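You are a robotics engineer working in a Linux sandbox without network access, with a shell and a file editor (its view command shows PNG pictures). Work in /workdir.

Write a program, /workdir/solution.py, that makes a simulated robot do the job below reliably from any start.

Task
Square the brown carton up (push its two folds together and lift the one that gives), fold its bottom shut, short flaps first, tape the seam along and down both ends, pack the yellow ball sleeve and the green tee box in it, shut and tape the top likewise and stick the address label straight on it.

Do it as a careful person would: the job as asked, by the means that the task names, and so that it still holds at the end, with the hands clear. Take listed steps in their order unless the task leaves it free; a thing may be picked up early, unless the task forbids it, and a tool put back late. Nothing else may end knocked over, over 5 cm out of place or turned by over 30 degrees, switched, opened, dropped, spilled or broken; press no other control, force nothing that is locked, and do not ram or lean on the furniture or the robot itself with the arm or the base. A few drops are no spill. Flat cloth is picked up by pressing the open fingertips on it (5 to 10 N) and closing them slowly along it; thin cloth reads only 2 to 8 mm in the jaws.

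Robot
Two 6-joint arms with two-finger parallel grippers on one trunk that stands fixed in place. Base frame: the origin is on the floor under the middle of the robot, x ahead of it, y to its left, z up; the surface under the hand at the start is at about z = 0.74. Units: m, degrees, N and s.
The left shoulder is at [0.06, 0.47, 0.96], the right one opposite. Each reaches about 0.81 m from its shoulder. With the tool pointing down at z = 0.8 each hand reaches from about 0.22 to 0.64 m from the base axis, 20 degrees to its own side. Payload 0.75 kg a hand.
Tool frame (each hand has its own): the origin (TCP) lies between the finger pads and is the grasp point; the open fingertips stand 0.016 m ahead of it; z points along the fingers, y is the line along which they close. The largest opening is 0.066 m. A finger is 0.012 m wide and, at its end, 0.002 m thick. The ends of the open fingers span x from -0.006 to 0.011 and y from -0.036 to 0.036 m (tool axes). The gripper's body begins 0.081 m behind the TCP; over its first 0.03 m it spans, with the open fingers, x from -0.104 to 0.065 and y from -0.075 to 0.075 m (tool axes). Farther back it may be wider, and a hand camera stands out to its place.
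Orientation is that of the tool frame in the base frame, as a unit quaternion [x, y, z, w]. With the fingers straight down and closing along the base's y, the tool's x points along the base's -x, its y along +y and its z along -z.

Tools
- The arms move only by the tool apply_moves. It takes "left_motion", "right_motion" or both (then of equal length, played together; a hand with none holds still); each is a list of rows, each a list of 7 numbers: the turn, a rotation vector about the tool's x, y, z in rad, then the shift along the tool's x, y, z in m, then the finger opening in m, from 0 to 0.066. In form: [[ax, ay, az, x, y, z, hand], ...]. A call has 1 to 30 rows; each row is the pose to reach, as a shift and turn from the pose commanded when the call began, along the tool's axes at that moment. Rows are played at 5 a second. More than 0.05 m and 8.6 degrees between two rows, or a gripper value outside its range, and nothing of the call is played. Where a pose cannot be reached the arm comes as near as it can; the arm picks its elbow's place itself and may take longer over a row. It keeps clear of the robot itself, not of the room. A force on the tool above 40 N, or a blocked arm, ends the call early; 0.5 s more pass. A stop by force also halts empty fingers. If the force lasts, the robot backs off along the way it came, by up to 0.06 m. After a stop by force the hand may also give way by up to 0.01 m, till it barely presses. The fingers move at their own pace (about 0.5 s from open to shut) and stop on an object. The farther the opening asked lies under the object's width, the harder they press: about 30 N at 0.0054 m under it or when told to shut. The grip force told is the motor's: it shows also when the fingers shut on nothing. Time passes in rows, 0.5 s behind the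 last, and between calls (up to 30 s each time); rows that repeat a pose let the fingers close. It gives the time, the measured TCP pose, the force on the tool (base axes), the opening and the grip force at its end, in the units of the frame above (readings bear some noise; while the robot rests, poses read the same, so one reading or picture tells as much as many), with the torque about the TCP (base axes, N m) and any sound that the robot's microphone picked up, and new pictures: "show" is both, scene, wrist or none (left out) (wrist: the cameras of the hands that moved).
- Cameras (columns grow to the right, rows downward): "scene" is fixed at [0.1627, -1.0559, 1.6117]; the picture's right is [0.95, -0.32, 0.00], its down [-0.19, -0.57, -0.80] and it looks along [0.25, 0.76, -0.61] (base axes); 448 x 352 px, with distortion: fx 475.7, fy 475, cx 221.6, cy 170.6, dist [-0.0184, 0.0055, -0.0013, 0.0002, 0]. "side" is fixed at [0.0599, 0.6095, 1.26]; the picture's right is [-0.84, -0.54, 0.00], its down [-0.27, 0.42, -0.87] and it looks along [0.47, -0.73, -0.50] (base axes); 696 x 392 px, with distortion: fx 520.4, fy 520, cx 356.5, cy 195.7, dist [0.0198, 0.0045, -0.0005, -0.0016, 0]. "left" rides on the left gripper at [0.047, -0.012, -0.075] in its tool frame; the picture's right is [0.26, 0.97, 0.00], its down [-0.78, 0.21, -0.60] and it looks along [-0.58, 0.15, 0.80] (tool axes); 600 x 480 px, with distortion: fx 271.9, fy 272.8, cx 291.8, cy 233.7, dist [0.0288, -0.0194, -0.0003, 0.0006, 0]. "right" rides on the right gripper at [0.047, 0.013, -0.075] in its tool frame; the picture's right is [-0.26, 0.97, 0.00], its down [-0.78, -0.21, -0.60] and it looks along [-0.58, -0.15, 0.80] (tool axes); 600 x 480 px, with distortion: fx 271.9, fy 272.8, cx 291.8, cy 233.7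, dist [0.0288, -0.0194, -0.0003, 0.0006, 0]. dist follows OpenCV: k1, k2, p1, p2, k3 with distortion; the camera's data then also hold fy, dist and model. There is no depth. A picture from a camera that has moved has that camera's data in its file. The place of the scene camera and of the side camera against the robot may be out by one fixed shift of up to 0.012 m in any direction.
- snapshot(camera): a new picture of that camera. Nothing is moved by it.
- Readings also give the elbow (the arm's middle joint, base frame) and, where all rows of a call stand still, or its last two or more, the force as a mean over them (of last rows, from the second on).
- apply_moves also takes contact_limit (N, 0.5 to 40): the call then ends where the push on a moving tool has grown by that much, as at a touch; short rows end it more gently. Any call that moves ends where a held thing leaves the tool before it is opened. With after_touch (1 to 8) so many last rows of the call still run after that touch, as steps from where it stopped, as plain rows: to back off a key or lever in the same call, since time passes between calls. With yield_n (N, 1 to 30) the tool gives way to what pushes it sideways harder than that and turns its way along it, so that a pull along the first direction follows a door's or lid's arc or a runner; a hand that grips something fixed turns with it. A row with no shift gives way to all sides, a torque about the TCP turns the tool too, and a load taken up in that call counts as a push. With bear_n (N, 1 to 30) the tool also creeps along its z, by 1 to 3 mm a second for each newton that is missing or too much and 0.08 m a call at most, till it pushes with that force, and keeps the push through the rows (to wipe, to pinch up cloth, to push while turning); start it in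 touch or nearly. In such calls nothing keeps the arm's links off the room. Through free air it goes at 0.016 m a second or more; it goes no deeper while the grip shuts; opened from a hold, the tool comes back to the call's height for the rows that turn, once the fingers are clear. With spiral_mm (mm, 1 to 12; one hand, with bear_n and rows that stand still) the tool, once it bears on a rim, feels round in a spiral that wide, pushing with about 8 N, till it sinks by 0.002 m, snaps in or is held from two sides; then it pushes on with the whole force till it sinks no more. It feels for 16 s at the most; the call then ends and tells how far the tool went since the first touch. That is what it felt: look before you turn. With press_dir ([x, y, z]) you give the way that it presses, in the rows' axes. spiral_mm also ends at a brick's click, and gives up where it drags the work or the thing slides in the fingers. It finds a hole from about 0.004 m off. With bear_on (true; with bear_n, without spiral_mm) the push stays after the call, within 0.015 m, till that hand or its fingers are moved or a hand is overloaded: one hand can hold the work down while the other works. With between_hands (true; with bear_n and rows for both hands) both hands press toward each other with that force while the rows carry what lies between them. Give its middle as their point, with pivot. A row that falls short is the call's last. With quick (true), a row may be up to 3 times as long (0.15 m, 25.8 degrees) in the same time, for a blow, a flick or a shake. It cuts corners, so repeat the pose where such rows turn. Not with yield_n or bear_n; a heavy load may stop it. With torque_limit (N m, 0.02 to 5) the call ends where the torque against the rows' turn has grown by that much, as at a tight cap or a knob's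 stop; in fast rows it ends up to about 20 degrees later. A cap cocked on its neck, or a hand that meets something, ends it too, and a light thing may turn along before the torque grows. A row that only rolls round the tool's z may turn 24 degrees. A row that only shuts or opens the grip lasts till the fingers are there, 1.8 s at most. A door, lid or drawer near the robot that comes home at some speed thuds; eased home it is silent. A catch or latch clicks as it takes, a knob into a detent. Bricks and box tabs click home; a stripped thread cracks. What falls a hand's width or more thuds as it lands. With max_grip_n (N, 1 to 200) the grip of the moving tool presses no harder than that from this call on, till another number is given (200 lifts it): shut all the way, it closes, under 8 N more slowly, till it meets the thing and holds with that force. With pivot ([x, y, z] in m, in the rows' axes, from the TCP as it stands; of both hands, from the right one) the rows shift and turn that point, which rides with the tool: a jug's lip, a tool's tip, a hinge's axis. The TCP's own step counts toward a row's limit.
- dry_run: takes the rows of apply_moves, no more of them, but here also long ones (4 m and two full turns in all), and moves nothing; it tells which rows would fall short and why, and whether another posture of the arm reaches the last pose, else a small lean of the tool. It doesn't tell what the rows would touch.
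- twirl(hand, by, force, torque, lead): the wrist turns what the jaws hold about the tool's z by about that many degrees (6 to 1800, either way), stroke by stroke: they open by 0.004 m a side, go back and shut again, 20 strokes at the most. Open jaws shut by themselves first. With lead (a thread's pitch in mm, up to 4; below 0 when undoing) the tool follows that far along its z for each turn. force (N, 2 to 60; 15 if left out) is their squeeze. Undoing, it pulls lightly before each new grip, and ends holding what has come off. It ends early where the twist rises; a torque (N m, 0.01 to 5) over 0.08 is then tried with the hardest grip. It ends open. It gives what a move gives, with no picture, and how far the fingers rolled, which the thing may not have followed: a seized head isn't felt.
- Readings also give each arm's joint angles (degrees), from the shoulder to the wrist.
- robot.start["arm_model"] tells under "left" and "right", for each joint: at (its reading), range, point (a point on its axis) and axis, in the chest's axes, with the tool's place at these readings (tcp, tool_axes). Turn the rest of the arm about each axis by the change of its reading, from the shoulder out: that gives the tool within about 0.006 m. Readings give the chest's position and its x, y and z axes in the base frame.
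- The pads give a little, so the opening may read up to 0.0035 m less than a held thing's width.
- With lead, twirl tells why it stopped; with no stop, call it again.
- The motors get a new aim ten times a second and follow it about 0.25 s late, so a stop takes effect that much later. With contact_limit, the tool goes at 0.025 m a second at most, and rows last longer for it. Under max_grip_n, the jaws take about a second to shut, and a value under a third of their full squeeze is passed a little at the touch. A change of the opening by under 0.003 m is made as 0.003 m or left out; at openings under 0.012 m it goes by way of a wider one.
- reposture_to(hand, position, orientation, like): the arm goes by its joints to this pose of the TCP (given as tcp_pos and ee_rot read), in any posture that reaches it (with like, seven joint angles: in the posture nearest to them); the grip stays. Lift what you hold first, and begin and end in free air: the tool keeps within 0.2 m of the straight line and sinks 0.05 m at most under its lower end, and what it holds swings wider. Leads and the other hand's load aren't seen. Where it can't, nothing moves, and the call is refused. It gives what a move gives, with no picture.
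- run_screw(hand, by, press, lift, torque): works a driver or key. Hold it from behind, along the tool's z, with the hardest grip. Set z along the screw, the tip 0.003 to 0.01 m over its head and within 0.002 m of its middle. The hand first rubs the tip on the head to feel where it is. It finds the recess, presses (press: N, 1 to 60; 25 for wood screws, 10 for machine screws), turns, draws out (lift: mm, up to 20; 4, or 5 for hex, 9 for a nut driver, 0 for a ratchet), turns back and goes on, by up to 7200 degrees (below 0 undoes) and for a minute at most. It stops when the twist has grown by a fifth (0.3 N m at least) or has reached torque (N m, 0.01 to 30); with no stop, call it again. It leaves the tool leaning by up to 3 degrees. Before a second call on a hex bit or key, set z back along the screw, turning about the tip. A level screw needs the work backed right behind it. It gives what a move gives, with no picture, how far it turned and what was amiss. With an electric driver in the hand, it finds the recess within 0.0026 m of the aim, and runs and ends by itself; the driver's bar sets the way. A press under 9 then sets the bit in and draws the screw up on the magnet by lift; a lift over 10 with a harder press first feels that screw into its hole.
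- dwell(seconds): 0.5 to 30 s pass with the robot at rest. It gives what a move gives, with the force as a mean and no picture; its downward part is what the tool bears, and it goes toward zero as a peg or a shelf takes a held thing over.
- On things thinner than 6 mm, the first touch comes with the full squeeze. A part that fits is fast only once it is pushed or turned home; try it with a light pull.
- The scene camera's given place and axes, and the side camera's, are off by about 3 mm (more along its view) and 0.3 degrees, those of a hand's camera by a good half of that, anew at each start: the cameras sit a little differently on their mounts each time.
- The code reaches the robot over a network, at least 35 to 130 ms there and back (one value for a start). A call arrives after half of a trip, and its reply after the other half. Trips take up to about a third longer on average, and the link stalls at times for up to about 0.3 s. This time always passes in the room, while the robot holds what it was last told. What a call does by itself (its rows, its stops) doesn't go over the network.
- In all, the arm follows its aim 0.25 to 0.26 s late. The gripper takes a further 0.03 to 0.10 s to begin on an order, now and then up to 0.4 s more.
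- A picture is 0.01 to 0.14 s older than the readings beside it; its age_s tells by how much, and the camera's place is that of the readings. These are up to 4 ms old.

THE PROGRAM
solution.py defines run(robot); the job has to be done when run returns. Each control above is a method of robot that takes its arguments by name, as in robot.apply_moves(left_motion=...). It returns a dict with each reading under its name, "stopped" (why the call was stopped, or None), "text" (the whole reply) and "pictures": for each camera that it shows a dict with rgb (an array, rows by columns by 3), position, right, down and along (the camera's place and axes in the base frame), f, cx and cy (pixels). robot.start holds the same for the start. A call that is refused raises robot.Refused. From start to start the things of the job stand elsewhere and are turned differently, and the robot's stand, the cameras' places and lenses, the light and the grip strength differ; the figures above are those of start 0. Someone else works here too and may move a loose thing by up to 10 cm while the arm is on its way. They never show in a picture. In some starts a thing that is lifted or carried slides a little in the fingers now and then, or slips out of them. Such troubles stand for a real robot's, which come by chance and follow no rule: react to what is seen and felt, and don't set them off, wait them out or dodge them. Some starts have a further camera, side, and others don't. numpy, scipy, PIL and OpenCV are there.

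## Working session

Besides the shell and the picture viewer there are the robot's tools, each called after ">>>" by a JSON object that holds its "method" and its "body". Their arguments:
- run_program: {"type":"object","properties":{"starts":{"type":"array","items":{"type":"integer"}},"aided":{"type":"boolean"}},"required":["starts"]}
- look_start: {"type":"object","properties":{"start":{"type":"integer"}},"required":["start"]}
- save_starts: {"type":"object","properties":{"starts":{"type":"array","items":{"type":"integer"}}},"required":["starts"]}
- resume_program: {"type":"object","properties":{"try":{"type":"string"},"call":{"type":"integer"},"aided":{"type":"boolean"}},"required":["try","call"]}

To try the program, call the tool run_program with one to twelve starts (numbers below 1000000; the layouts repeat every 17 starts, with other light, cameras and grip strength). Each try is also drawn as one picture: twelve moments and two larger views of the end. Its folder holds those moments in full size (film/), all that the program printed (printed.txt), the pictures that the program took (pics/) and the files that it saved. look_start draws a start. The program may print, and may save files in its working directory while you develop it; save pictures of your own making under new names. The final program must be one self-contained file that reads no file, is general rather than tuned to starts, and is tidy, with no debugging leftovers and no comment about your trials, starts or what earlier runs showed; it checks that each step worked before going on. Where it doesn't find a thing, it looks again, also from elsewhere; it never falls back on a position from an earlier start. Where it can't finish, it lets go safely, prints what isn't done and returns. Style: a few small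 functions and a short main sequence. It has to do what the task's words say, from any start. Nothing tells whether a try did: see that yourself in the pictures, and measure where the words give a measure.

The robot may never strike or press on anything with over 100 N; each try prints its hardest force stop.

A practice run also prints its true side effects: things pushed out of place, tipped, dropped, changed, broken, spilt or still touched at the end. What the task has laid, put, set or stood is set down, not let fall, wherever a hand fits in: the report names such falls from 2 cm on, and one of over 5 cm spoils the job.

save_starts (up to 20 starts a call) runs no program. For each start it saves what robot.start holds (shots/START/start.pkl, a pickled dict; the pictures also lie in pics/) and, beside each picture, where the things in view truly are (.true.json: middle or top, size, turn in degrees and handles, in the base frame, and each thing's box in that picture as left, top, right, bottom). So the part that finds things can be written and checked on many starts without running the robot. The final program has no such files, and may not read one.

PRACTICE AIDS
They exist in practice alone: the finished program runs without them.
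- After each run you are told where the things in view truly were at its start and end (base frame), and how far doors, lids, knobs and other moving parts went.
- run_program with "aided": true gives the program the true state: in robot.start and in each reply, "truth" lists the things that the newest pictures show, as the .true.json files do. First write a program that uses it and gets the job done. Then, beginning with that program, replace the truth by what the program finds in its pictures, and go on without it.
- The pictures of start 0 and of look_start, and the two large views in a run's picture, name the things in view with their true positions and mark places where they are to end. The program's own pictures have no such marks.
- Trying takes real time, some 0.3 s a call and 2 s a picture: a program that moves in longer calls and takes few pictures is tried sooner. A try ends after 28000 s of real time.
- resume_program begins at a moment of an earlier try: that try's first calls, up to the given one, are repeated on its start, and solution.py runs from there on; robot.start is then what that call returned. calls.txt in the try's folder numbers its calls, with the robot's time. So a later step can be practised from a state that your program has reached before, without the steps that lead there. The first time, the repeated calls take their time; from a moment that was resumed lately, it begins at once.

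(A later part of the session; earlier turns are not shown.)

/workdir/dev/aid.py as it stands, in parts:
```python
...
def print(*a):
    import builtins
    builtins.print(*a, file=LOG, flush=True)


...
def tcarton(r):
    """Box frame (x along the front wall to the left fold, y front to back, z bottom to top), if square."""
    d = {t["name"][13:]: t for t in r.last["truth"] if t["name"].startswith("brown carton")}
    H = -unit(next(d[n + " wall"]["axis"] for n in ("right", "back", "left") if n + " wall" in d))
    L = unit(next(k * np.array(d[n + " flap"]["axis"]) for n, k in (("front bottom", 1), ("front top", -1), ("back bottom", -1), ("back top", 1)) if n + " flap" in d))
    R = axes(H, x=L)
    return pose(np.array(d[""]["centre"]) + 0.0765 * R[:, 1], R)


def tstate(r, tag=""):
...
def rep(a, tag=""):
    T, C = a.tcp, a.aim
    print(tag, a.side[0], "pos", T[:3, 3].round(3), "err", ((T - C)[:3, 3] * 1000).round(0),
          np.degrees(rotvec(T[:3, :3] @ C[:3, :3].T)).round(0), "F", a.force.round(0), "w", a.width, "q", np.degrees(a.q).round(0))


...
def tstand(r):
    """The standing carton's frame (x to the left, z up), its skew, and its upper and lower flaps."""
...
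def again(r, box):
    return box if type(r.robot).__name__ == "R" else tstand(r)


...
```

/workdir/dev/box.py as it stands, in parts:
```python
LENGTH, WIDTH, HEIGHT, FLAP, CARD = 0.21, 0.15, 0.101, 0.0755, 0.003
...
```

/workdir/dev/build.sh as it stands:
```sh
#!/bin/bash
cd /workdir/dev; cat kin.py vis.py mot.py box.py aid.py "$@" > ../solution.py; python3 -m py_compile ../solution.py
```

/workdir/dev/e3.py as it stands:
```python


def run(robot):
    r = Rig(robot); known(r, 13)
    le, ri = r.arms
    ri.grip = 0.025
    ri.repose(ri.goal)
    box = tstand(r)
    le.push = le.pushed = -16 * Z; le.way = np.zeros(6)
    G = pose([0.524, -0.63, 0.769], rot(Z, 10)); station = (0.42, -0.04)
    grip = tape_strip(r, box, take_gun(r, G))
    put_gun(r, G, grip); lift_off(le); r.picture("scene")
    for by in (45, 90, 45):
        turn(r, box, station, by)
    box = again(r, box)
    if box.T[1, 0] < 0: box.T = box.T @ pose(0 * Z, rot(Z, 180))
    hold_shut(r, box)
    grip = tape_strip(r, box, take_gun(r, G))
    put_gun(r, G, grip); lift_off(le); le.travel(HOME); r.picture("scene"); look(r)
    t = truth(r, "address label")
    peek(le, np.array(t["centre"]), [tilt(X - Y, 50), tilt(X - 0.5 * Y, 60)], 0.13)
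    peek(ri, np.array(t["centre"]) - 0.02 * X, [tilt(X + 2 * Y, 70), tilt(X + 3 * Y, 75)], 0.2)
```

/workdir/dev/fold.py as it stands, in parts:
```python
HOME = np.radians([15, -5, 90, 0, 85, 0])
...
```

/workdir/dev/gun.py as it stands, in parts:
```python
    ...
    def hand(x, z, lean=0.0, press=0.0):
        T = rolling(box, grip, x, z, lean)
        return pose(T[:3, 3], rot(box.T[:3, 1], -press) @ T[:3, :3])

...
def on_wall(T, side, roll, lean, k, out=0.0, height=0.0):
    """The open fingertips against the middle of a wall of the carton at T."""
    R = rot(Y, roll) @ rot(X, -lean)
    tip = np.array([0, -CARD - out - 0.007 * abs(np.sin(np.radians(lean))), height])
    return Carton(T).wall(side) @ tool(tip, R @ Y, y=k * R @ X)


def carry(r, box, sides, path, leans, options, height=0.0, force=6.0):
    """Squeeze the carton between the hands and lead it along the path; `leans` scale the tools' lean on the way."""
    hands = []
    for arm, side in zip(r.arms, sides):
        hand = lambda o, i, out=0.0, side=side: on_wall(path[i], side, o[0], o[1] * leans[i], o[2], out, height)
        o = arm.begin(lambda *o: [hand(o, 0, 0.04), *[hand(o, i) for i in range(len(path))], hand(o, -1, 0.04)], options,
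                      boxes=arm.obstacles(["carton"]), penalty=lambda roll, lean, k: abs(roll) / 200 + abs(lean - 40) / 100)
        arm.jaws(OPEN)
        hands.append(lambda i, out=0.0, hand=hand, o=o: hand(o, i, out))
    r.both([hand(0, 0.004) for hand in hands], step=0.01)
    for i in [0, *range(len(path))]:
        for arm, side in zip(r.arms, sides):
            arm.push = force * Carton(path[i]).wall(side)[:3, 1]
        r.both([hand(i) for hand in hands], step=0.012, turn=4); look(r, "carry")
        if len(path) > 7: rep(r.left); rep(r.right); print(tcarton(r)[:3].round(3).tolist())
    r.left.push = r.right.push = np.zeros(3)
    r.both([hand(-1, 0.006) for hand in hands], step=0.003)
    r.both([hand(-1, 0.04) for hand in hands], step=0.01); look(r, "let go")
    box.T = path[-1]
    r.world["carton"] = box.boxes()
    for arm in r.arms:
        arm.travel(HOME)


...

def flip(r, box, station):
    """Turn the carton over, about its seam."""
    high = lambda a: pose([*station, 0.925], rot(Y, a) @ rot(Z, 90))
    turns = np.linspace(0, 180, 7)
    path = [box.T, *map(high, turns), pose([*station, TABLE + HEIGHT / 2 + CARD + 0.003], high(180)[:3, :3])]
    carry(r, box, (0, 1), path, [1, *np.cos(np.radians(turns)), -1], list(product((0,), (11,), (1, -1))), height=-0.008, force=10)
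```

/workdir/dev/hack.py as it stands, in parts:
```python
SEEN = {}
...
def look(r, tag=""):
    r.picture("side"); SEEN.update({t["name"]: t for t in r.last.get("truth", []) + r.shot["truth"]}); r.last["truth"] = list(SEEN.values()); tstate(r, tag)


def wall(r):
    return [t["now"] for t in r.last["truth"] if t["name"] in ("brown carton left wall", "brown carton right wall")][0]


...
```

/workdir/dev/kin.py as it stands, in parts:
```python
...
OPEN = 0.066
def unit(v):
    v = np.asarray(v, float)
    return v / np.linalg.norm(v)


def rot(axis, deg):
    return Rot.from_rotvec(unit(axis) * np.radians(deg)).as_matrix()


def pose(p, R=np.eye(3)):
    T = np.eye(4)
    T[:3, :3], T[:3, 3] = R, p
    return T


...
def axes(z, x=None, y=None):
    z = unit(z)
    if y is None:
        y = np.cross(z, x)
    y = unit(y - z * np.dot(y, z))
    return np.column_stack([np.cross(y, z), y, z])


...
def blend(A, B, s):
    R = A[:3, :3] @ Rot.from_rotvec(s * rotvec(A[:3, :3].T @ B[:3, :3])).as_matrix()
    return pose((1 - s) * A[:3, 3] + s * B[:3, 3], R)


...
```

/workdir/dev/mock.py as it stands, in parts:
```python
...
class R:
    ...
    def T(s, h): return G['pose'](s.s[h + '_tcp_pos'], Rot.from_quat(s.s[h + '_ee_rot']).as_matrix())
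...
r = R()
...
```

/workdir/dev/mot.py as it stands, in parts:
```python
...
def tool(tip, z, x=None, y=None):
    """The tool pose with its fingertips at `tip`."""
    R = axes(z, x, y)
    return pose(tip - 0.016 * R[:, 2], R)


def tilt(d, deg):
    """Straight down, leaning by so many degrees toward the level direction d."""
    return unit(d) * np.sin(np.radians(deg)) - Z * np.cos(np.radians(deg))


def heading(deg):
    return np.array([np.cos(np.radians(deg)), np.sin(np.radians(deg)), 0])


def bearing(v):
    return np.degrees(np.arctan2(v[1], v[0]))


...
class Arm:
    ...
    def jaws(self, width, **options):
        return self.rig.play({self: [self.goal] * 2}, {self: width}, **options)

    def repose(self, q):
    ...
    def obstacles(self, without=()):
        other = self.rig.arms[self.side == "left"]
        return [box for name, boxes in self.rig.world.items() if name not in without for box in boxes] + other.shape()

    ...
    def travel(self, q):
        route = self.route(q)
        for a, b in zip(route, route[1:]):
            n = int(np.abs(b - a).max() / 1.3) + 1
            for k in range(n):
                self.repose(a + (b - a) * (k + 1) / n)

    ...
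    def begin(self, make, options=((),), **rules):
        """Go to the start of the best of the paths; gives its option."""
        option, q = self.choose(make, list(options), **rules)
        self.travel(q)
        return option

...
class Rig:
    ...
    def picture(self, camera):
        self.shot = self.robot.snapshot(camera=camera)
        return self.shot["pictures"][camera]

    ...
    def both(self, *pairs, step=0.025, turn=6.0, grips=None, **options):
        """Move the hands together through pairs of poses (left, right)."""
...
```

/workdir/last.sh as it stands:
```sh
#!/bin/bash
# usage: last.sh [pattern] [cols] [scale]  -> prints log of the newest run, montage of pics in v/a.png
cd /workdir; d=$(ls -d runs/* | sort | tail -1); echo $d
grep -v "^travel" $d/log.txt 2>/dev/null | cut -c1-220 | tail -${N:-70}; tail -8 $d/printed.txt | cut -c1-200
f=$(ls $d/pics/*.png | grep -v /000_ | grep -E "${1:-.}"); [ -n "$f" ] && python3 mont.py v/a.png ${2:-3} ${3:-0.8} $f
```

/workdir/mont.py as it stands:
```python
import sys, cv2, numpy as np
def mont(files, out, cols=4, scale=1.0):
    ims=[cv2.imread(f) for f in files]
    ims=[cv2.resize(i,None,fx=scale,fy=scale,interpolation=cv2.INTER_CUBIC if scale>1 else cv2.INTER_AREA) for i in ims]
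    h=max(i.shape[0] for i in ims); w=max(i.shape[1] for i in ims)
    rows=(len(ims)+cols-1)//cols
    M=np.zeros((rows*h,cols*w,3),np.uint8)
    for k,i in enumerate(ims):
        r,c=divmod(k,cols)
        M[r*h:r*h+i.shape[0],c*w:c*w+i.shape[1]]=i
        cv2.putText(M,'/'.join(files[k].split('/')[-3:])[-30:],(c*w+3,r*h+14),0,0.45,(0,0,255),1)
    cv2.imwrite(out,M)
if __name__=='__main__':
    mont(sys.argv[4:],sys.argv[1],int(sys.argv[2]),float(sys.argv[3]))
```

View /workdir/v/a.png

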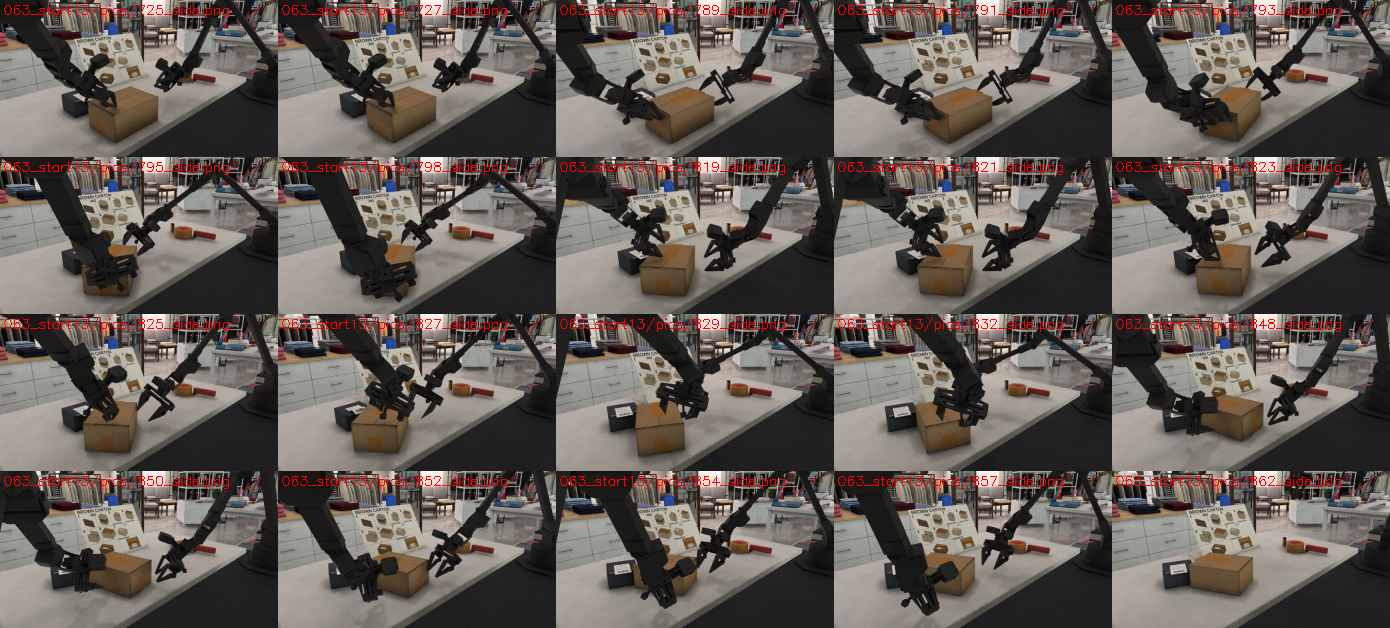

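```bash
cd /workdir
awk '$2>950 && $2<972' runs/063_start13/calls.txt | cut -c1-110; cd dev; python3 - <<'E'
s=open('gun.py').read()
a=s.index("def carry("); b=s.index("def flip(")
s=s[:a]+'''def at_corner(T, out, roll, lean, k, off=0.0):
    """The open fingertips astride an upright edge of the carton at T; `out` is the level way out of that corner."""
    R = rot(out, roll) @ axes(tilt(-out, 90 - lean), y=k * np.cross(Z, out))
    corner = np.sign(out) * [LENGTH / 2 + CARD, WIDTH / 2 + CARD, 0]
    inward = OPEN / 2 * np.cos(np.radians(roll)) - 0.007 * np.sin(np.radians(lean))
    return T @ tool(corner + (off - inward) * out + (HEIGHT / 2 - 0.016 - OPEN / 2 * abs(R[2, 1])) * Z, R[:, 2], y=R[:, 1])


def carry(r, box, path, holds, options, force, penalty=lambda *option: 0.0):
    """Squeeze the carton between the hands and lead it along the path; a hold gives a hand's pose at a step of it."""
    hands = []
    for arm, hold in zip(r.arms, holds):
        o = arm.begin(lambda *o: [hold(0, *o, 0.05), *[hold(i, *o) for i in range(len(path))], hold(-1, *o, 0.05)], options,
                      boxes=arm.obstacles(["carton"]), penalty=penalty)
        arm.jaws(OPEN)
        hands.append(lambda i, off=0.0, hold=hold, o=o: hold(i, *o, off))
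    r.both([hand(0, 0.004) for hand in hands], step=0.01)
    for i in [0, *range(len(path))]:
        r.right.push = force * unit((hands[0](i) @ pose(0.016 * Z) - hands[1](i) @ pose(0.016 * Z))[:3, 3] * [1, 1, 0])
        r.left.push = -r.right.push
        r.both([hand(i) for hand in hands], step=0.012, turn=4); look(r, "carry"); rep(r.left); rep(r.right)
    r.left.push = r.right.push = np.zeros(3)
    r.both([hand(-1, 0.006) for hand in hands], step=0.003)
    r.both([hand(-1, 0.05) for hand in hands], step=0.01); look(r, "let go")
    box.T = path[-1]
    r.world["carton"] = box.boxes()
    for arm in r.arms:
        arm.travel(HOME)


def turn(r, box, station, by):
    """Turn the shut carton on the table, holding it by two opposite corners."""
    goal = pose([*station, box.T[2, 3]], rot(Z, by) @ box.T[:3, :3])
    path = [blend(box.T, goal, s) for s in np.linspace(0, 1, int(abs(by) / 25) + 2)]
    out = max(map(heading, (45, 135, 225, 315)), key=lambda d: blend(box.T, goal, 0.5)[1, :3] @ d)
    holds = [lambda i, *o, d=d: at_corner(path[i], d, *o) for d in (out, -out)]
    carry(r, box, path, holds, list(product((-30, -15, 0, 15, 30), (35, 50, 62), (1, -1))), 6.0,
          lambda roll, lean, k: abs(roll) / 200 + abs(lean - 45) / 100)


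'''+s[b:]
s=s.replace("""    carry(r, box, (0, 1), path, [1, *np.cos(np.radians(turns)), -1], list(product((0,), (11,), (1, -1))), height=-0.008, force=10)""",
"""    leans = 11 * np.r_[1, np.cos(np.radians(turns)), -1]
    holds = [lambda i, k, off=0.0, side=side: on_wall(path[i], side, 0, leans[i], k, off, -0.008) for side in (0, 1)]
    carry(r, box, path, holds, [(1,), (-1,)], 10.0)""")
open('gun.py','w').write(s)
s=open('e3.py').read()
a=s.index("    ri.grip"); b=s.index("    if box.T[1, 0] < 0")
s=s[:a]+'''    ri.grip = 0.045
    ri.repose(ri.goal); le.repose(le.goal)
    box = tstand(r)
    G = pose([0.524, -0.632, 0.769], rot(Z, 10)); station = (0.42, -0.04)
    for by in (90, 90):
        turn(r, box, station, by)
        print(box.T[:3, 3], bearing(box.T[:3, 0])); box = again(r, box); print(box.T[:3, 3], bearing(box.T[:3, 0]))
'''+s[b:]
open('e3.py','w').write(s)
E
./build.sh hack.py fold.py gun.py pack.py e3.py; python3 mock.py ../runs/063_start13; grep choose /tmp/mock/log.txt
```

```text
694 950.2 s reposture_to
695 951.3 s reposture_to
696 952.7 s reposture_to
697 954.0 s apply_moves
698 954.1 s snapshot
699 955.4 s apply_moves
700 957.4 s apply_moves
701 958.8 s apply_moves
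702 958.8 s snapshot
703 960.2 s apply_moves
704 961.2 s apply_moves
705 961.2 s snapshot
706 963.4 s reposture_to
707 965.4 s reposture_to
708 967.4 s reposture_to
709 969.3 s reposture_to
710 970.5 s reposture_to
711 971.5 s apply_moves
MOCK ok 92 calls 149 s
choose left [-15  62  -1] cost 0.44 room 27 [  28.   52.   57.   33.   69. -121.]
choose right [15 62 -1] cost 0.99 room 42 [ 60.  14. 127. -56.  24.  60.]
choose left [-30  50  -1] cost 3.34 room 2 [  26.   64.   43. -129.  -70.   43.]
choose right [ 0 62 -1] cost 0.72 room 45 [ 58.  11. 129. -23.  15.  33.]
choose left [45  1] cost 0.63 room 60 [39. 30. 90. 55. 42. 93.]
choose right [] cost 0.10 room 5 [-34.  21. 116.  54.  29. -90.]
choose right [] cost 0.09 room 100 [ 50.  -7. 115. -60.  47. -98.]
choose right [] cost 0.11 room 45 [-35.  16. 117.  56.  31. -90.]
choose left [ 0 -1] cost 0.29 room 36 [ 37.  45.  74.  29.  14. -34.]
choose right [1 1] cost 2.78 room -2 [ 26.  48.  88. 114.  49.  41.]
```

>>> {"method": "resume_program", "body": {"try": "runs/063_start13", "call": 705, "aided": true}}

```text
start 13: the program crashed; ended at 1003 s after 36 calls; force stops 0; side effects: none; picture: runs/064_start13/film.png
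truly, at the start (base frame, m): brown carton middle [0.48, -0.225, 0.742], turned -90.0 degrees; yellow ball sleeve middle [0.494, 0.112, 0.763], turned -171.0 degrees; brown carton inside top [0.435, -0.225, 0.818], turned -90.0 degrees; green tee box middle [0.455, -0.009, 0.755], turned 73.0 degrees; address label middle [0.601, 0.03, 0.815], turned -90.0 degrees; brown carton back bottom flap middle [0.391, -0.375, 0.751], turned to 0.0 degrees (shut 90.0, open 0.0); brown carton front bottom flap middle [0.391, -0.225, 0.742], turned to 0.0 degrees (shut 90.0, open 0.0); brown carton left bottom flap middle [0.395, -0.195, 0.748], turned to 0.0 degrees (shut 90.0, open 0.0); brown carton right bottom flap middle [0.395, -0.405, 0.744], turned to -0.0 degrees (shut 90.0, open 0.0); brown carton back wall middle [0.48, -0.375, 0.751], turned to 178.0 degrees (shut 90.0, open 0.0); brown carton left wall middle [0.48, -0.195, 0.748], turned to 2.0 degrees (shut 90.0, open 0.0); brown carton right wall middle [0.48, -0.405, 0.744], turned to 2.0 degrees (shut 90.0, open 0.0); brown carton back top flap middle [0.569, -0.375, 0.751], turned to 0.0 degrees (shut 90.0, open 0.0); brown carton left top flap middle [0.565, -0.195, 0.748], turned to 0.0 degrees (shut 90.0, open 0.0); brown carton front top flap middle [0.569, -0.225, 0.742], turned to 0.0 degrees (shut 90.0, open 0.0); brown carton right top flap middle [0.565, -0.405, 0.744], turned to -0.0 degrees (shut 90.0, open 0.0)
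truly, at the end (base frame, m): brown carton middle [0.415, -0.112, 0.792], turned -180.0 degrees; address label middle [0.601, 0.03, 0.815], turned -90.0 degrees; brown carton back wall middle [0.415, 0.042, 0.792], turned to 89.9 degrees (shut 90.0, open 0.0); brown carton left top flap middle [0.484, -0.035, 0.839], turned to 90.0 degrees (shut 90.0, open 0.0); brown carton back top flap middle [0.415, 0.004, 0.843], turned to 90.3 degrees (shut 90.0, open 0.0); brown carton left wall middle [0.522, -0.035, 0.792], turned to 90.1 degrees (shut 90.0, open 0.0); label feeder middle [0.636, 0.03, 0.777], turned -90.0 degrees; brown carton front top flap middle [0.415, -0.074, 0.843], turned to 90.3 degrees (shut 90.0, open 0.0); brown carton right top flap middle [0.346, -0.035, 0.839], turned to 90.0 degrees (shut 90.0, open 0.0); brown carton right wall middle [0.308, -0.035, 0.792], turned to 90.1 degrees (shut 90.0, open 0.0); red tape gun middle [0.524, -0.632, 0.769], turned 10.0 degrees
truly, parts that move: brown carton back bottom flap turns from 90 (shut) to 0 (open) degrees: 0 at the start, 0 to 0 on the way, 0 at the end; brown carton front bottom flap turns from 90 (shut) to 0 (open) degrees: 0 at the start, 0 to 90 on the way, 90 at the end; brown carton left bottom flap turns from 90 (shut) to 0 (open) degrees: 0 at the start, 0 to 89.7 on the way, 89.7 at the end; brown carton right bottom flap turns from 90 (shut) to 0 (open) degrees: -0 at the start, -0 to 89.7 on the way, 89.7 at the end; brown carton back wall turns from 90 (shut) to 0 (open) degrees: 178 at the start, 89.9 to 178 on the way, 89.9 at the end; brown carton left wall turns from 90 (shut) to 0 (open) degrees: 2 at the start, 2 to 90.1 on the way, 90.1 at the end; brown carton right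 wall turns from 90 (shut) to 0 (open) degrees: 2 at the start, 2 to 90.1 on the way, 90.1 at the end; brown carton back top flap turns from 90 (shut) to 0 (open) degrees: 0 at the start, 0 to 90.3 on the way, 90.3 at the end
Traceback (most recent call last):
  File "solution.py", line 1233, in run
    turn(r, box, station, by)
    ~~~~^^^^^^^^^^^^^^^^^^^^^
  File "solution.py", line 1173, in turn
    carry(r, box, path, holds, list(product((-30, -15, 0, 15, 30), (35, 50, 62), (1, -1))), 6.0,
    ~~~~~^^^^^^^^^^^^^^^^^^^^^^^^^^^^^^^^^^^^^^^^^^^^^^^^^^^^^^^^^^^^^^^^^^^^^^^^^^^^^^^^^^^^^^^
  File "solution.py", line 1149, in carry
    o = arm.begin(lambda *o: [hold(0, *o, 0.05), *[hold(i, *o) for i in range(len(path))], hold(-1, *o, 0.05)], options,
  File "solution.py", line 525, in begin
    option, q = self.choose(make, list(options), **rules)
                ~~~~~~~~~~~^^^^^^^^^^^^^^^^^^^^^^^^^^^^^^
  File "solution.py", line 464, in choose
    raise Failed(f"the {self.side} hand cannot reach {make(*options[0])[-1][:3, 3].round(3)}")
<run_path>.Failed: the right hand cannot reach [ 0.588 -0.076  0.818]
```

```bash
cd /workdir; N=100 ./last.sh "left|right" 2 1.0 | grep -v "^ [lr] pos\|^{" | cut -c1-170 | sed 's/walls.*top//'
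```

```text
runs/064_start13
 t=963    90   90   90   90 [0.341, -0.027, 0.792] 90.0 90
choose left [-15  62  -1] cost 0.43 room 27 [  28.   51.   58.   34.   68. -122.]
choose right [15 62 -1] cost 0.99 room 40 [ 61.  14. 127. -56.  24.  61.]
carry t=980    90   90   90   90 [0.334, -0.03, 0.792] 92.0 90
carry t=981    90   90   90   90 [0.334, -0.03, 0.792] 92.0 90
carry t=983    90   90   90   90 [0.341, -0.06, 0.793] 114.0 90
carry t=985    90   90   90   90 [0.358, -0.086, 0.792] 136.0 90
carry t=987    90   90   90   90 [0.382, -0.103, 0.792] 158.0 90
carry t=989    90   90   90   90 [0.415, -0.112, 0.792] 180.0 90
let go t=991    90   90   90   90 [0.415, -0.112, 0.792] -180.0 90
[ 0.42  -0.04   0.792] -179.4270613023165
 t=999    90   90   90   90 [0.415, -0.112, 0.792] -180.0 90
[ 0.48480131 -0.08069463  0.792     ] 114.25391972431659
choose left [-15  62  -1] cost 0.32 room 27 [  32.   46.   67.   32.   50. -100.]
    o = arm.begin(lambda *o: [hold(0, *o, 0.05), *[hold(i, *o) for i in range(len(path))], hold(-1, *o, 0.05)], options,
                  boxes=arm.obstacles(["carton"]), penalty=penalty)
  File "solution.py", line 525, in begin
    option, q = self.choose(make, list(options), **rules)
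                ~~~~~~~~~~~^^^^^^^^^^^^^^^^^^^^^^^^^^^^^^
  File "solution.py", line 464, in choose
    raise Failed(f"the {self.side} hand cannot reach {make(*options[0])[-1][:3, 3].round(3)}")
<run_path>.Failed: the right hand cannot reach [ 0.588 -0.076  0.818]
```

View /workdir/v/a.png

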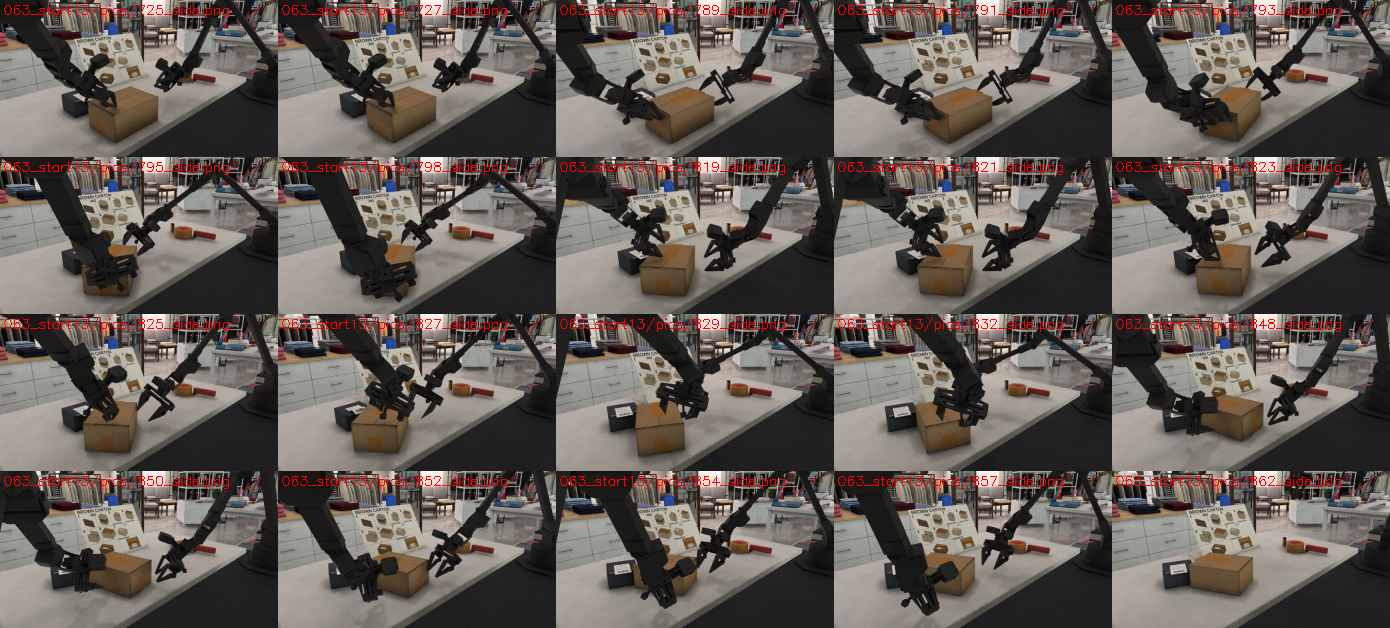

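```bash
cd /workdir/dev; python3 - <<'E'
s=open('aid.py').read()
a=s.index("    L = unit(next(k * np"); b=s.index("    R = axes(H, x=L)")
s=s[:a]+"    L = -heading(d['']['yaw'])\n"+s[b:]
open('aid.py','w').write(s)
s=open('e3.py').read()
s=s.replace("for by in (90, 90):","for by in (90,):").replace("    ri.grip = 0.045\n","")
open('e3.py','w').write(s)
E
./build.sh hack.py fold.py gun.py pack.py e3.py; awk '$2>990 && $2<1001' ../runs/064_start13/calls.txt | cut -c1-110
```

```text
732 991.4 s apply_moves
733 991.4 s snapshot
734 993.9 s reposture_to
735 996.1 s reposture_to
736 997.7 s reposture_to
737 999.2 s reposture_to
738 999.2 s snapshot
739 1000.8 s reposture_to
```

>>> {"method": "resume_program", "body": {"try": "runs/064_start13", "call": 738, "aided": true}}

```text
start 13: the program crashed; ended at 1001 s after 3 calls; force stops 0; side effects: none; picture: runs/065_start13/film.png
truly, at the start (base frame, m): brown carton middle [0.48, -0.225, 0.742], turned -90.0 degrees; yellow ball sleeve middle [0.494, 0.112, 0.763], turned -171.0 degrees; brown carton inside top [0.435, -0.225, 0.818], turned -90.0 degrees; green tee box middle [0.455, -0.009, 0.755], turned 73.0 degrees; address label middle [0.601, 0.03, 0.815], turned -90.0 degrees; brown carton back bottom flap middle [0.391, -0.375, 0.751], turned to 0.0 degrees (shut 90.0, open 0.0); brown carton front bottom flap middle [0.391, -0.225, 0.742], turned to 0.0 degrees (shut 90.0, open 0.0); brown carton left bottom flap middle [0.395, -0.195, 0.748], turned to 0.0 degrees (shut 90.0, open 0.0); brown carton right bottom flap middle [0.395, -0.405, 0.744], turned to -0.0 degrees (shut 90.0, open 0.0); brown carton back wall middle [0.48, -0.375, 0.751], turned to 178.0 degrees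 (shut 90.0, open 0.0); brown carton left wall middle [0.48, -0.195, 0.748], turned to 2.0 degrees (shut 90.0, open 0.0); brown carton right wall middle [0.48, -0.405, 0.744], turned to 2.0 degrees (shut 90.0, open 0.0); brown carton back top flap middle [0.569, -0.375, 0.751], turned to 0.0 degrees (shut 90.0, open 0.0); brown carton left top flap middle [0.565, -0.195, 0.748], turned to 0.0 degrees (shut 90.0, open 0.0); brown carton front top flap middle [0.569, -0.225, 0.742], turned to 0.0 degrees (shut 90.0, open 0.0); brown carton right top flap middle [0.565, -0.405, 0.744], turned to -0.0 degrees (shut 90.0, open 0.0)
truly, at the end (base frame, m): brown carton middle [0.415, -0.112, 0.792], turned -180.0 degrees; address label middle [0.601, 0.03, 0.815], turned -90.0 degrees; brown carton front top flap middle [0.415, -0.074, 0.843], turned to 90.3 degrees (shut 90.0, open 0.0); red tape gun middle [0.524, -0.632, 0.769], turned 10.0 degrees; brown carton right top flap middle [0.346, -0.035, 0.839], turned to 90.0 degrees (shut 90.0, open 0.0); brown carton left top flap middle [0.484, -0.035, 0.839], turned to 90.0 degrees (shut 90.0, open 0.0)
truly, parts that move: brown carton back bottom flap turns from 90 (shut) to 0 (open) degrees: 0 at the start, 0 to 0 on the way, 0 at the end; brown carton front bottom flap turns from 90 (shut) to 0 (open) degrees: 0 at the start, 0 to 90 on the way, 90 at the end; brown carton left bottom flap turns from 90 (shut) to 0 (open) degrees: 0 at the start, 0 to 0 on the way, 0 at the end; brown carton right bottom flap turns from 90 (shut) to 0 (open) degrees: -0 at the start, -0 to -0 on the way, -0 at the end; brown carton back wall turns from 90 (shut) to 0 (open) degrees: 178 at the start, 89.9 to 178 on the way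, 89.9 at the end; brown carton left wall turns from 90 (shut) to 0 (open) degrees: 2 at the start, 2 to 90.1 on the way, 90.1 at the end; brown carton right wall turns from 90 (shut) to 0 (open) degrees: 2 at the start, 2 to 90.1 on the way, 90.1 at the end; brown carton back top flap turns from 90 (shut) to 0 (open) degrees: 0 at the start, 0 to 90.3 on the way, 90.3 at the end
Traceback (most recent call last):
  File "solution.py", line 1229, in run
    box = tstand(r)
  File "solution.py", line 711, in tstand
    look(r); B = tcarton(r); th = wall(r)
                 ~~~~~~~^^^
  File "solution.py", line 651, in tcarton
    H = -unit(next(d[n + " wall"]["axis"] for n in ("right", "back", "left") if n + " wall" in d))
              ~~~~^^^^^^^^^^^^^^^^^^^^^^^^^^^^^^^^^^^^^^^^^^^^^^^^^^^^^^^^^^^^^^^^^^^^^^^^^^^^^^^
StopIteration
```

```bash
cd /workdir; N=100 ./last.sh "left|right" 2 1.0 | grep -v "^ [lr] pos\|^{" | cut -c1-170 | sed 's/walls.*top//'
```

```text
runs/065_start13
 t=1001    90   90   90    - [0.415, -0.112, 0.792] -180.0 90
    box = tstand(r)
  File "solution.py", line 711, in tstand
    look(r); B = tcarton(r); th = wall(r)
                 ~~~~~~~^^^
  File "solution.py", line 651, in tcarton
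    H = -unit(next(d[n + " wall"]["axis"] for n in ("right", "back", "left") if n + " wall" in d))
              ~~~~^^^^^^^^^^^^^^^^^^^^^^^^^^^^^^^^^^^^^^^^^^^^^^^^^^^^^^^^^^^^^^^^^^^^^^^^^^^^^^^
StopIteration
```

```bash
cd /workdir/dev; python3 - <<'E'
s=open('hack.py').read()
s=s.replace('''r.last["truth"] = list(SEEN.values()); tstate(r, tag)''','''r.last["truth"] = list(SEEN.values())
    if not any(n + " wall" in k for k in SEEN for n in ("left", "right")):
        r.picture("scene"); SEEN.update({t["name"]: t for t in r.shot["truth"]}); r.last["truth"] = list(SEEN.values())
    tstate(r, tag)''')
open('hack.py','w').write(s)
E
./build.sh hack.py fold.py gun.py pack.py e3.py
```

```text
(no output)
```

>>> {"method": "resume_program", "body": {"try": "runs/064_start13", "call": 738, "aided": true}}

```text
start 13: the program crashed; ended at 1001 s after 4 calls; force stops 0; side effects: none; picture: runs/066_start13/film.png
truly, at the start (base frame, m): brown carton middle [0.48, -0.225, 0.742], turned -90.0 degrees; yellow ball sleeve middle [0.494, 0.112, 0.763], turned -171.0 degrees; brown carton inside top [0.435, -0.225, 0.818], turned -90.0 degrees; green tee box middle [0.455, -0.009, 0.755], turned 73.0 degrees; address label middle [0.601, 0.03, 0.815], turned -90.0 degrees; brown carton back bottom flap middle [0.391, -0.375, 0.751], turned to 0.0 degrees (shut 90.0, open 0.0); brown carton front bottom flap middle [0.391, -0.225, 0.742], turned to 0.0 degrees (shut 90.0, open 0.0); brown carton left bottom flap middle [0.395, -0.195, 0.748], turned to 0.0 degrees (shut 90.0, open 0.0); brown carton right bottom flap middle [0.395, -0.405, 0.744], turned to -0.0 degrees (shut 90.0, open 0.0); brown carton back wall middle [0.48, -0.375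, 0.751], turned to 178.0 degrees (shut 90.0, open 0.0); brown carton left wall middle [0.48, -0.195, 0.748], turned to 2.0 degrees (shut 90.0, open 0.0); brown carton right wall middle [0.48, -0.405, 0.744], turned to 2.0 degrees (shut 90.0, open 0.0); brown carton back top flap middle [0.569, -0.375, 0.751], turned to 0.0 degrees (shut 90.0, open 0.0); brown carton left top flap middle [0.565, -0.195, 0.748], turned to 0.0 degrees (shut 90.0, open 0.0); brown carton front top flap middle [0.569, -0.225, 0.742], turned to 0.0 degrees (shut 90.0, open 0.0); brown carton right top flap middle [0.565, -0.405, 0.744], turned to -0.0 degrees (shut 90.0, open 0.0)
truly, at the end (base frame, m): brown carton middle [0.415, -0.112, 0.792], turned -180.0 degrees; address label middle [0.601, 0.03, 0.815], turned -90.0 degrees; brown carton front top flap middle [0.415, -0.074, 0.843], turned to 90.3 degrees (shut 90.0, open 0.0); red tape gun middle [0.524, -0.632, 0.769], turned 10.0 degrees; brown carton right top flap middle [0.346, -0.035, 0.839], turned to 90.0 degrees (shut 90.0, open 0.0); brown carton left top flap middle [0.484, -0.035, 0.839], turned to 90.0 degrees (shut 90.0, open 0.0)
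truly, parts that move: brown carton back bottom flap turns from 90 (shut) to 0 (open) degrees: 0 at the start, 0 to 0 on the way, 0 at the end; brown carton front bottom flap turns from 90 (shut) to 0 (open) degrees: 0 at the start, 0 to 0 on the way, 0 at the end; brown carton left bottom flap turns from 90 (shut) to 0 (open) degrees: 0 at the start, 0 to 0 on the way, 0 at the end; brown carton right bottom flap turns from 90 (shut) to 0 (open) degrees: -0 at the start, -0 to -0 on the way, -0 at the end; brown carton back wall turns from 90 (shut) to 0 (open) degrees: 178 at the start, 178 to 178 on the way, 178 at the end; brown carton left wall turns from 90 (shut) to 0 (open) degrees: 2 at the start, 2 to 2 on the way, 2 at the end; brown carton right wall turns from 90 (shut) to 0 (open) degrees: 2 at the start, 2 to 2 on the way, 2 at the end; brown carton back top flap turns from 90 (shut) to 0 (open) degrees: 0 at the start, 0 to 0 on the way, 0 at the end
Traceback (most recent call last):
  File "solution.py", line 1232, in run
    box = tstand(r)
  File "solution.py", line 711, in tstand
    look(r); B = tcarton(r); th = wall(r)
                 ~~~~~~~^^^
  File "solution.py", line 651, in tcarton
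    H = -unit(next(d[n + " wall"]["axis"] for n in ("right", "back", "left") if n + " wall" in d))
              ~~~~^^^^^^^^^^^^^^^^^^^^^^^^^^^^^^^^^^^^^^^^^^^^^^^^^^^^^^^^^^^^^^^^^^^^^^^^^^^^^^^
StopIteration
```

```bash
cd /workdir; N=100 ./last.sh "left|right" 2 1.0 | grep -v "^ [lr] pos\|^{" | cut -c1-170 | sed 's/walls.*top//'
```

```text
runs/066_start13
 t=1001    90   90   90    - [0.415, -0.112, 0.792] -180.0 90
    box = tstand(r)
  File "solution.py", line 711, in tstand
    look(r); B = tcarton(r); th = wall(r)
                 ~~~~~~~^^^
  File "solution.py", line 651, in tcarton
    H = -unit(next(d[n + " wall"]["axis"] for n in ("right", "back", "left") if n + " wall" in d))
              ~~~~^^^^^^^^^^^^^^^^^^^^^^^^^^^^^^^^^^^^^^^^^^^^^^^^^^^^^^^^^^^^^^^^^^^^^^^^^^^^^^^
StopIteration
```

```bash
cd /workdir/dev; python3 - <<'E'
s=open('aid.py').read()
s=s.replace('''    H = -unit(next(d[n + " wall"]["axis"] for n in ("right", "back", "left") if n + " wall" in d))''','''    H = -unit(next((d[n + " wall"]["axis"] for n in ("right", "back", "left") if n + " wall" in d), None) or
              next(Z * (d[""]["centre"][2] - t["centre"][2]) * (1 if "top" in n else -1) for n, t in d.items() if "flap" in n))''')
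open('aid.py','w').write(s)
s=open('hack.py').read()
s=s.replace('''"brown carton right wall")][0]''','''"brown carton right wall")][0] if any(t["name"] in ("brown carton left wall", "brown carton right wall") for t in r.last["truth"]) else 90.0''')
open('hack.py','w').write(s)
E
./build.sh hack.py fold.py gun.py pack.py e3.py;  python3 mock.py ../runs/066_start13; grep choose /tmp/mock/log.txt
```

```text
MOCK ok 71 calls 115 s
choose left [-30  50  -1] cost 2.91 room 3 [  26.   63.   45. -129.  -70.   42.]
choose right [ 0 62 -1] cost 0.61 room 45 [ 59.  11. 128. -26.  15.  38.]
choose left [45  1] cost 0.81 room 8 [39. 31. 89. 55. 42. 93.]
choose right [] cost 0.10 room 5 [-34.  21. 116.  54.  29. -90.]
choose right [] cost 0.09 room 66 [ 50.  -7. 115. -60.  48. -97.]
choose right [] cost 0.11 room 45 [-35.  16. 117.  56.  31. -90.]
choose left [ 0 -1] cost 0.29 room 37 [ 37.  45.  74.  29.  14. -34.]
choose right [1 1] cost 2.78 room -2 [ 26.  48.  88. 114.  49.  41.]
```

>>> {"method": "resume_program", "body": {"try": "runs/064_start13", "call": 738, "aided": true}}

```text
start 13: the program ran to its end; ended at 1108 s after 97 calls; force stops 0; side effects: none; picture: runs/067_start13/film.png
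truly, at the start (base frame, m): brown carton middle [0.48, -0.225, 0.742], turned -90.0 degrees; yellow ball sleeve middle [0.494, 0.112, 0.763], turned -171.0 degrees; brown carton inside top [0.435, -0.225, 0.818], turned -90.0 degrees; green tee box middle [0.455, -0.009, 0.755], turned 73.0 degrees; address label middle [0.601, 0.03, 0.815], turned -90.0 degrees; brown carton back bottom flap middle [0.391, -0.375, 0.751], turned to 0.0 degrees (shut 90.0, open 0.0); brown carton front bottom flap middle [0.391, -0.225, 0.742], turned to 0.0 degrees (shut 90.0, open 0.0); brown carton left bottom flap middle [0.395, -0.195, 0.748], turned to 0.0 degrees (shut 90.0, open 0.0); brown carton right bottom flap middle [0.395, -0.405, 0.744], turned to -0.0 degrees (shut 90.0, open 0.0); brown carton back wall middle [0.48, -0.375, 0.751], turned to 178.0 degrees (shut 90.0, open 0.0); brown carton left wall middle [0.48, -0.195, 0.748], turned to 2.0 degrees (shut 90.0, open 0.0); brown carton right wall middle [0.48, -0.405, 0.744], turned to 2.0 degrees (shut 90.0, open 0.0); brown carton back top flap middle [0.569, -0.375, 0.751], turned to 0.0 degrees (shut 90.0, open 0.0); brown carton left top flap middle [0.565, -0.195, 0.748], turned to 0.0 degrees (shut 90.0, open 0.0); brown carton front top flap middle [0.569, -0.225, 0.742], turned to 0.0 degrees (shut 90.0, open 0.0); brown carton right top flap middle [0.565, -0.405, 0.744], turned to -0.0 degrees (shut 90.0, open 0.0)
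truly, at the end (base frame, m): brown carton middle [0.495, -0.038, 0.792], turned -93.0 degrees; address label middle [0.601, 0.03, 0.815], turned -90.0 degrees; brown carton front top flap middle [0.457, -0.036, 0.843], turned to 90.3 degrees (shut 90.0, open 0.0); label feeder middle [0.636, 0.03, 0.777], turned -90.0 degrees; brown carton right top flap middle [0.415, -0.103, 0.839], turned to 90.0 degrees (shut 90.0, open 0.0); brown carton right wall middle [0.413, -0.141, 0.792], turned to 90.0 degrees (shut 90.0, open 0.0); brown carton left top flap middle [0.421, 0.034, 0.839], turned to 90.0 degrees (shut 90.0, open 0.0); brown carton back top flap middle [0.379, -0.032, 0.843], turned to 90.2 degrees (shut 90.0, open 0.0); brown carton left wall middle [0.423, 0.073, 0.792], turned to 90.0 degrees (shut 90.0, open 0.0); brown carton back bottom flap middle [0.379, -0.032, 0.742], turned to 90.0 degrees (shut 90.0, open 0.0); brown carton back wall middle [0.341, -0.031, 0.792], turned to 90.0 degrees (shut 90.0, open 0.0); leaflet middle [0.869, -0.32, 0.873], turned -90.0 degrees
truly, parts that move: brown carton back bottom flap turns from 90 (shut) to 0 (open) degrees: 0 at the start, 0 to 90 on the way, 90 at the end; brown carton front bottom flap turns from 90 (shut) to 0 (open) degrees: 0 at the start, 0 to 0 on the way, 0 at the end; brown carton left bottom flap turns from 90 (shut) to 0 (open) degrees: 0 at the start, 0 to 0 on the way, 0 at the end; brown carton right bottom flap turns from 90 (shut) to 0 (open) degrees: -0 at the start, -0 to -0 on the way, -0 at the end; brown carton back wall turns from 90 (shut) to 0 (open) degrees: 178 at the start, 89.9 to 178 on the way, 90 at the end; brown carton left wall turns from 90 (shut) to 0 (open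) degrees: 2 at the start, 2 to 90.1 on the way, 90 at the end; brown carton right wall turns from 90 (shut) to 0 (open) degrees: 2 at the start, 2 to 90.1 on the way, 90 at the end; brown carton back top flap turns from 90 (shut) to 0 (open) degrees: 0 at the start, 0 to 90.3 on the way, 90.2 at the end
```

```bash
cd /workdir; N=100 ./last.sh "left|right" 2 1.0 | grep -v "^ [lr] pos\|^{" | cut -c1-170 | sed 's/walls.*top//'
```

```text
runs/067_start13
 t=1001    90   90   90    - [0.415, -0.112, 0.792] -180.0 90
choose left [-30  50  -1] cost 2.91 room 3 [  26.   63.   45. -129.  -70.   42.]
choose right [ 0 62 -1] cost 0.61 room 45 [ 59.  11. 128. -26.  15.  38.]
carry t=1015    90   90   90   90 [0.41, -0.114, 0.792] 179.0 90
carry t=1016    90   90   90   90 [0.41, -0.114, 0.793] 179.0 90
carry t=1017    90   90   90   90 [0.437, -0.111, 0.792] -160.0 90
carry t=1019    90   90   90   90 [0.465, -0.094, 0.792] -138.0 90
carry t=1021    90   90   90   90 [0.486, -0.07, 0.792] -116.0 90
carry t=1023    90   90   90   90 [0.495, -0.04, 0.792] -93.0 90
let go t=1026    90   90   90   90 [0.495, -0.039, 0.792] -93.0 90
[ 0.42  -0.04   0.792] 90.0
 t=1036    90   90   90   90 [0.495, -0.039, 0.792] -93.0 90
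[ 0.41860484 -0.0349963   0.792     ] 87.00000000000001
choose left [45  1] cost 0.63 room 60 [38. 31. 88. 54. 46. 90.]
choose right [] cost 0.10 room 5 [-34.  21. 116.  54.  29. -90.]
choose right [] cost 0.09 room 100 [ 53.  -6. 114. -60.  53. -93.]
 roller [ 418. -197.  860.] grip [-59. -20.  -6.] z [ 0.61 -0.   -0.8 ] F [ 4.  4. -5.] M [0.22 0.06 0.09] w 0.0218 err [ 0.  1. -2.] [0.495, -0.039, 0.792] []
press 8 roller [ 411. -157.  800.] grip [-60. -19.  -6.] z [ 0.6  -0.07 -0.8 ] F [-3. -7. -4.] M [-0.65  0.06 -0.14] w 0.0232 err [-0. -0.  0.] [0.495, -0.039, 0.792] []
press 11 roller [ 413. -156.  796.] grip [-61. -19.  -5.] z [ 0.61 -0.09 -0.79] F [ 1.  3. -5.] M [-0.71  0.03 -0.16] w 0.0239 err [-0.  1. -3.] [0.495, -0.039, 0.792] []
press 14 roller [ 413. -157.  796.] grip [-60. -19.  -6.] z [ 0.59 -0.11 -0.8 ] F [ 3.  1. -4.] M [-0.86 -0.1  -0.12] w 0.0247 err [ 2. -2. -3.] [0.495, -0.039, 0.792] ['
up roller [ 411. -157.  843.] grip [-61. -21.  -5.] z [ 0.58 -0.14 -0.8 ] F [ 1. -4. -7.] M [-0.51 -0.06  0.13] w 0.0256 err [ 1. -0. -3.] [0.495, -0.039, 0.792] []
corner roller [ 416. -162.  865.] grip [-63. -20.  -7.] z [ 0.63 -0.03 -0.78] F [ 3.  6. -3.] M [ 0.02 -0.07 -0.12] w 0.0221 err [-1.  2. -2.] [0.495, -0.039, 0.792] []
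 roller [ 416. -162.  865.] grip [-63. -20.  -7.] z [ 0.63 -0.03 -0.78] F [ 3.  6. -3.] M [ 0.02 -0.07 -0.12] w 0.0221 err [-1.  2. -2.] [0.495, -0.039, 0.792] []
top -1.4 roller [ 413. -128.  857.] grip [-63. -20.  -7.] z [ 0.62 -0.03 -0.78] F [-1. -0.  4.] M [0.24 0.11 0.02] w 0.0221 err [-0.  0. -1.] [0.495, -0.039, 0.792] ['hea
roll roller [419. -74. 856.] grip [-63. -20.  -7.] z [ 0.63 -0.03 -0.78] F [-3. -4.  2.] M [ 0.21 -0.09  0.1 ] w 0.022 err [ 3. -2. -1.] [0.495, -0.039, 0.792] ['heard: r
roll roller [422.  -4. 856.] grip [-63. -20.  -7.] z [ 0.63 -0.03 -0.78] F [-1. -6.  1.] M [ 0.21 -0.08  0.12] w 0.022 err [ 2. -2. -1.] [0.495, -0.039, 0.792] ['heard: r
cut roller [419.  -6. 953.] grip [-62. -20.  -7.] z [ 0.62 -0.03 -0.78] F [ 4.  5. -2.] M [-0.18  0.   -0.13] w 0.022 err [-0.  2. -3.] [0.495, -0.039, 0.792] ['heard: sn
 roller [419.  -6. 953.] grip [-62. -20.  -7.] z [ 0.62 -0.03 -0.78] F [ 4.  5. -2.] M [-0.18  0.   -0.13] w 0.022 err [-0.  2. -3.] [0.495, -0.039, 0.792] ['heard: snap'
choose right [] cost 0.11 room 38 [ -36.   16.  119. -118.  -29.   84.]
refused [ 23.   3. 101. -71.  24. -15.] [-10.   5. 109. -96.   1.  57.]
refused [-10.   5. 109. -96.   1.  57.] [ -43.    7.  117. -121.  -22.  129.]
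 t=1096    90   90   90   90 [0.495, -0.038, 0.792] -93.0 90
choose left [ 0 -1] cost 0.29 room 36 [ 37.  45.  74.  29.  14. -34.]
choose right [0 1] cost 2.49 room -1 [ 31.  42.  95. 124.  38.  38.]
```

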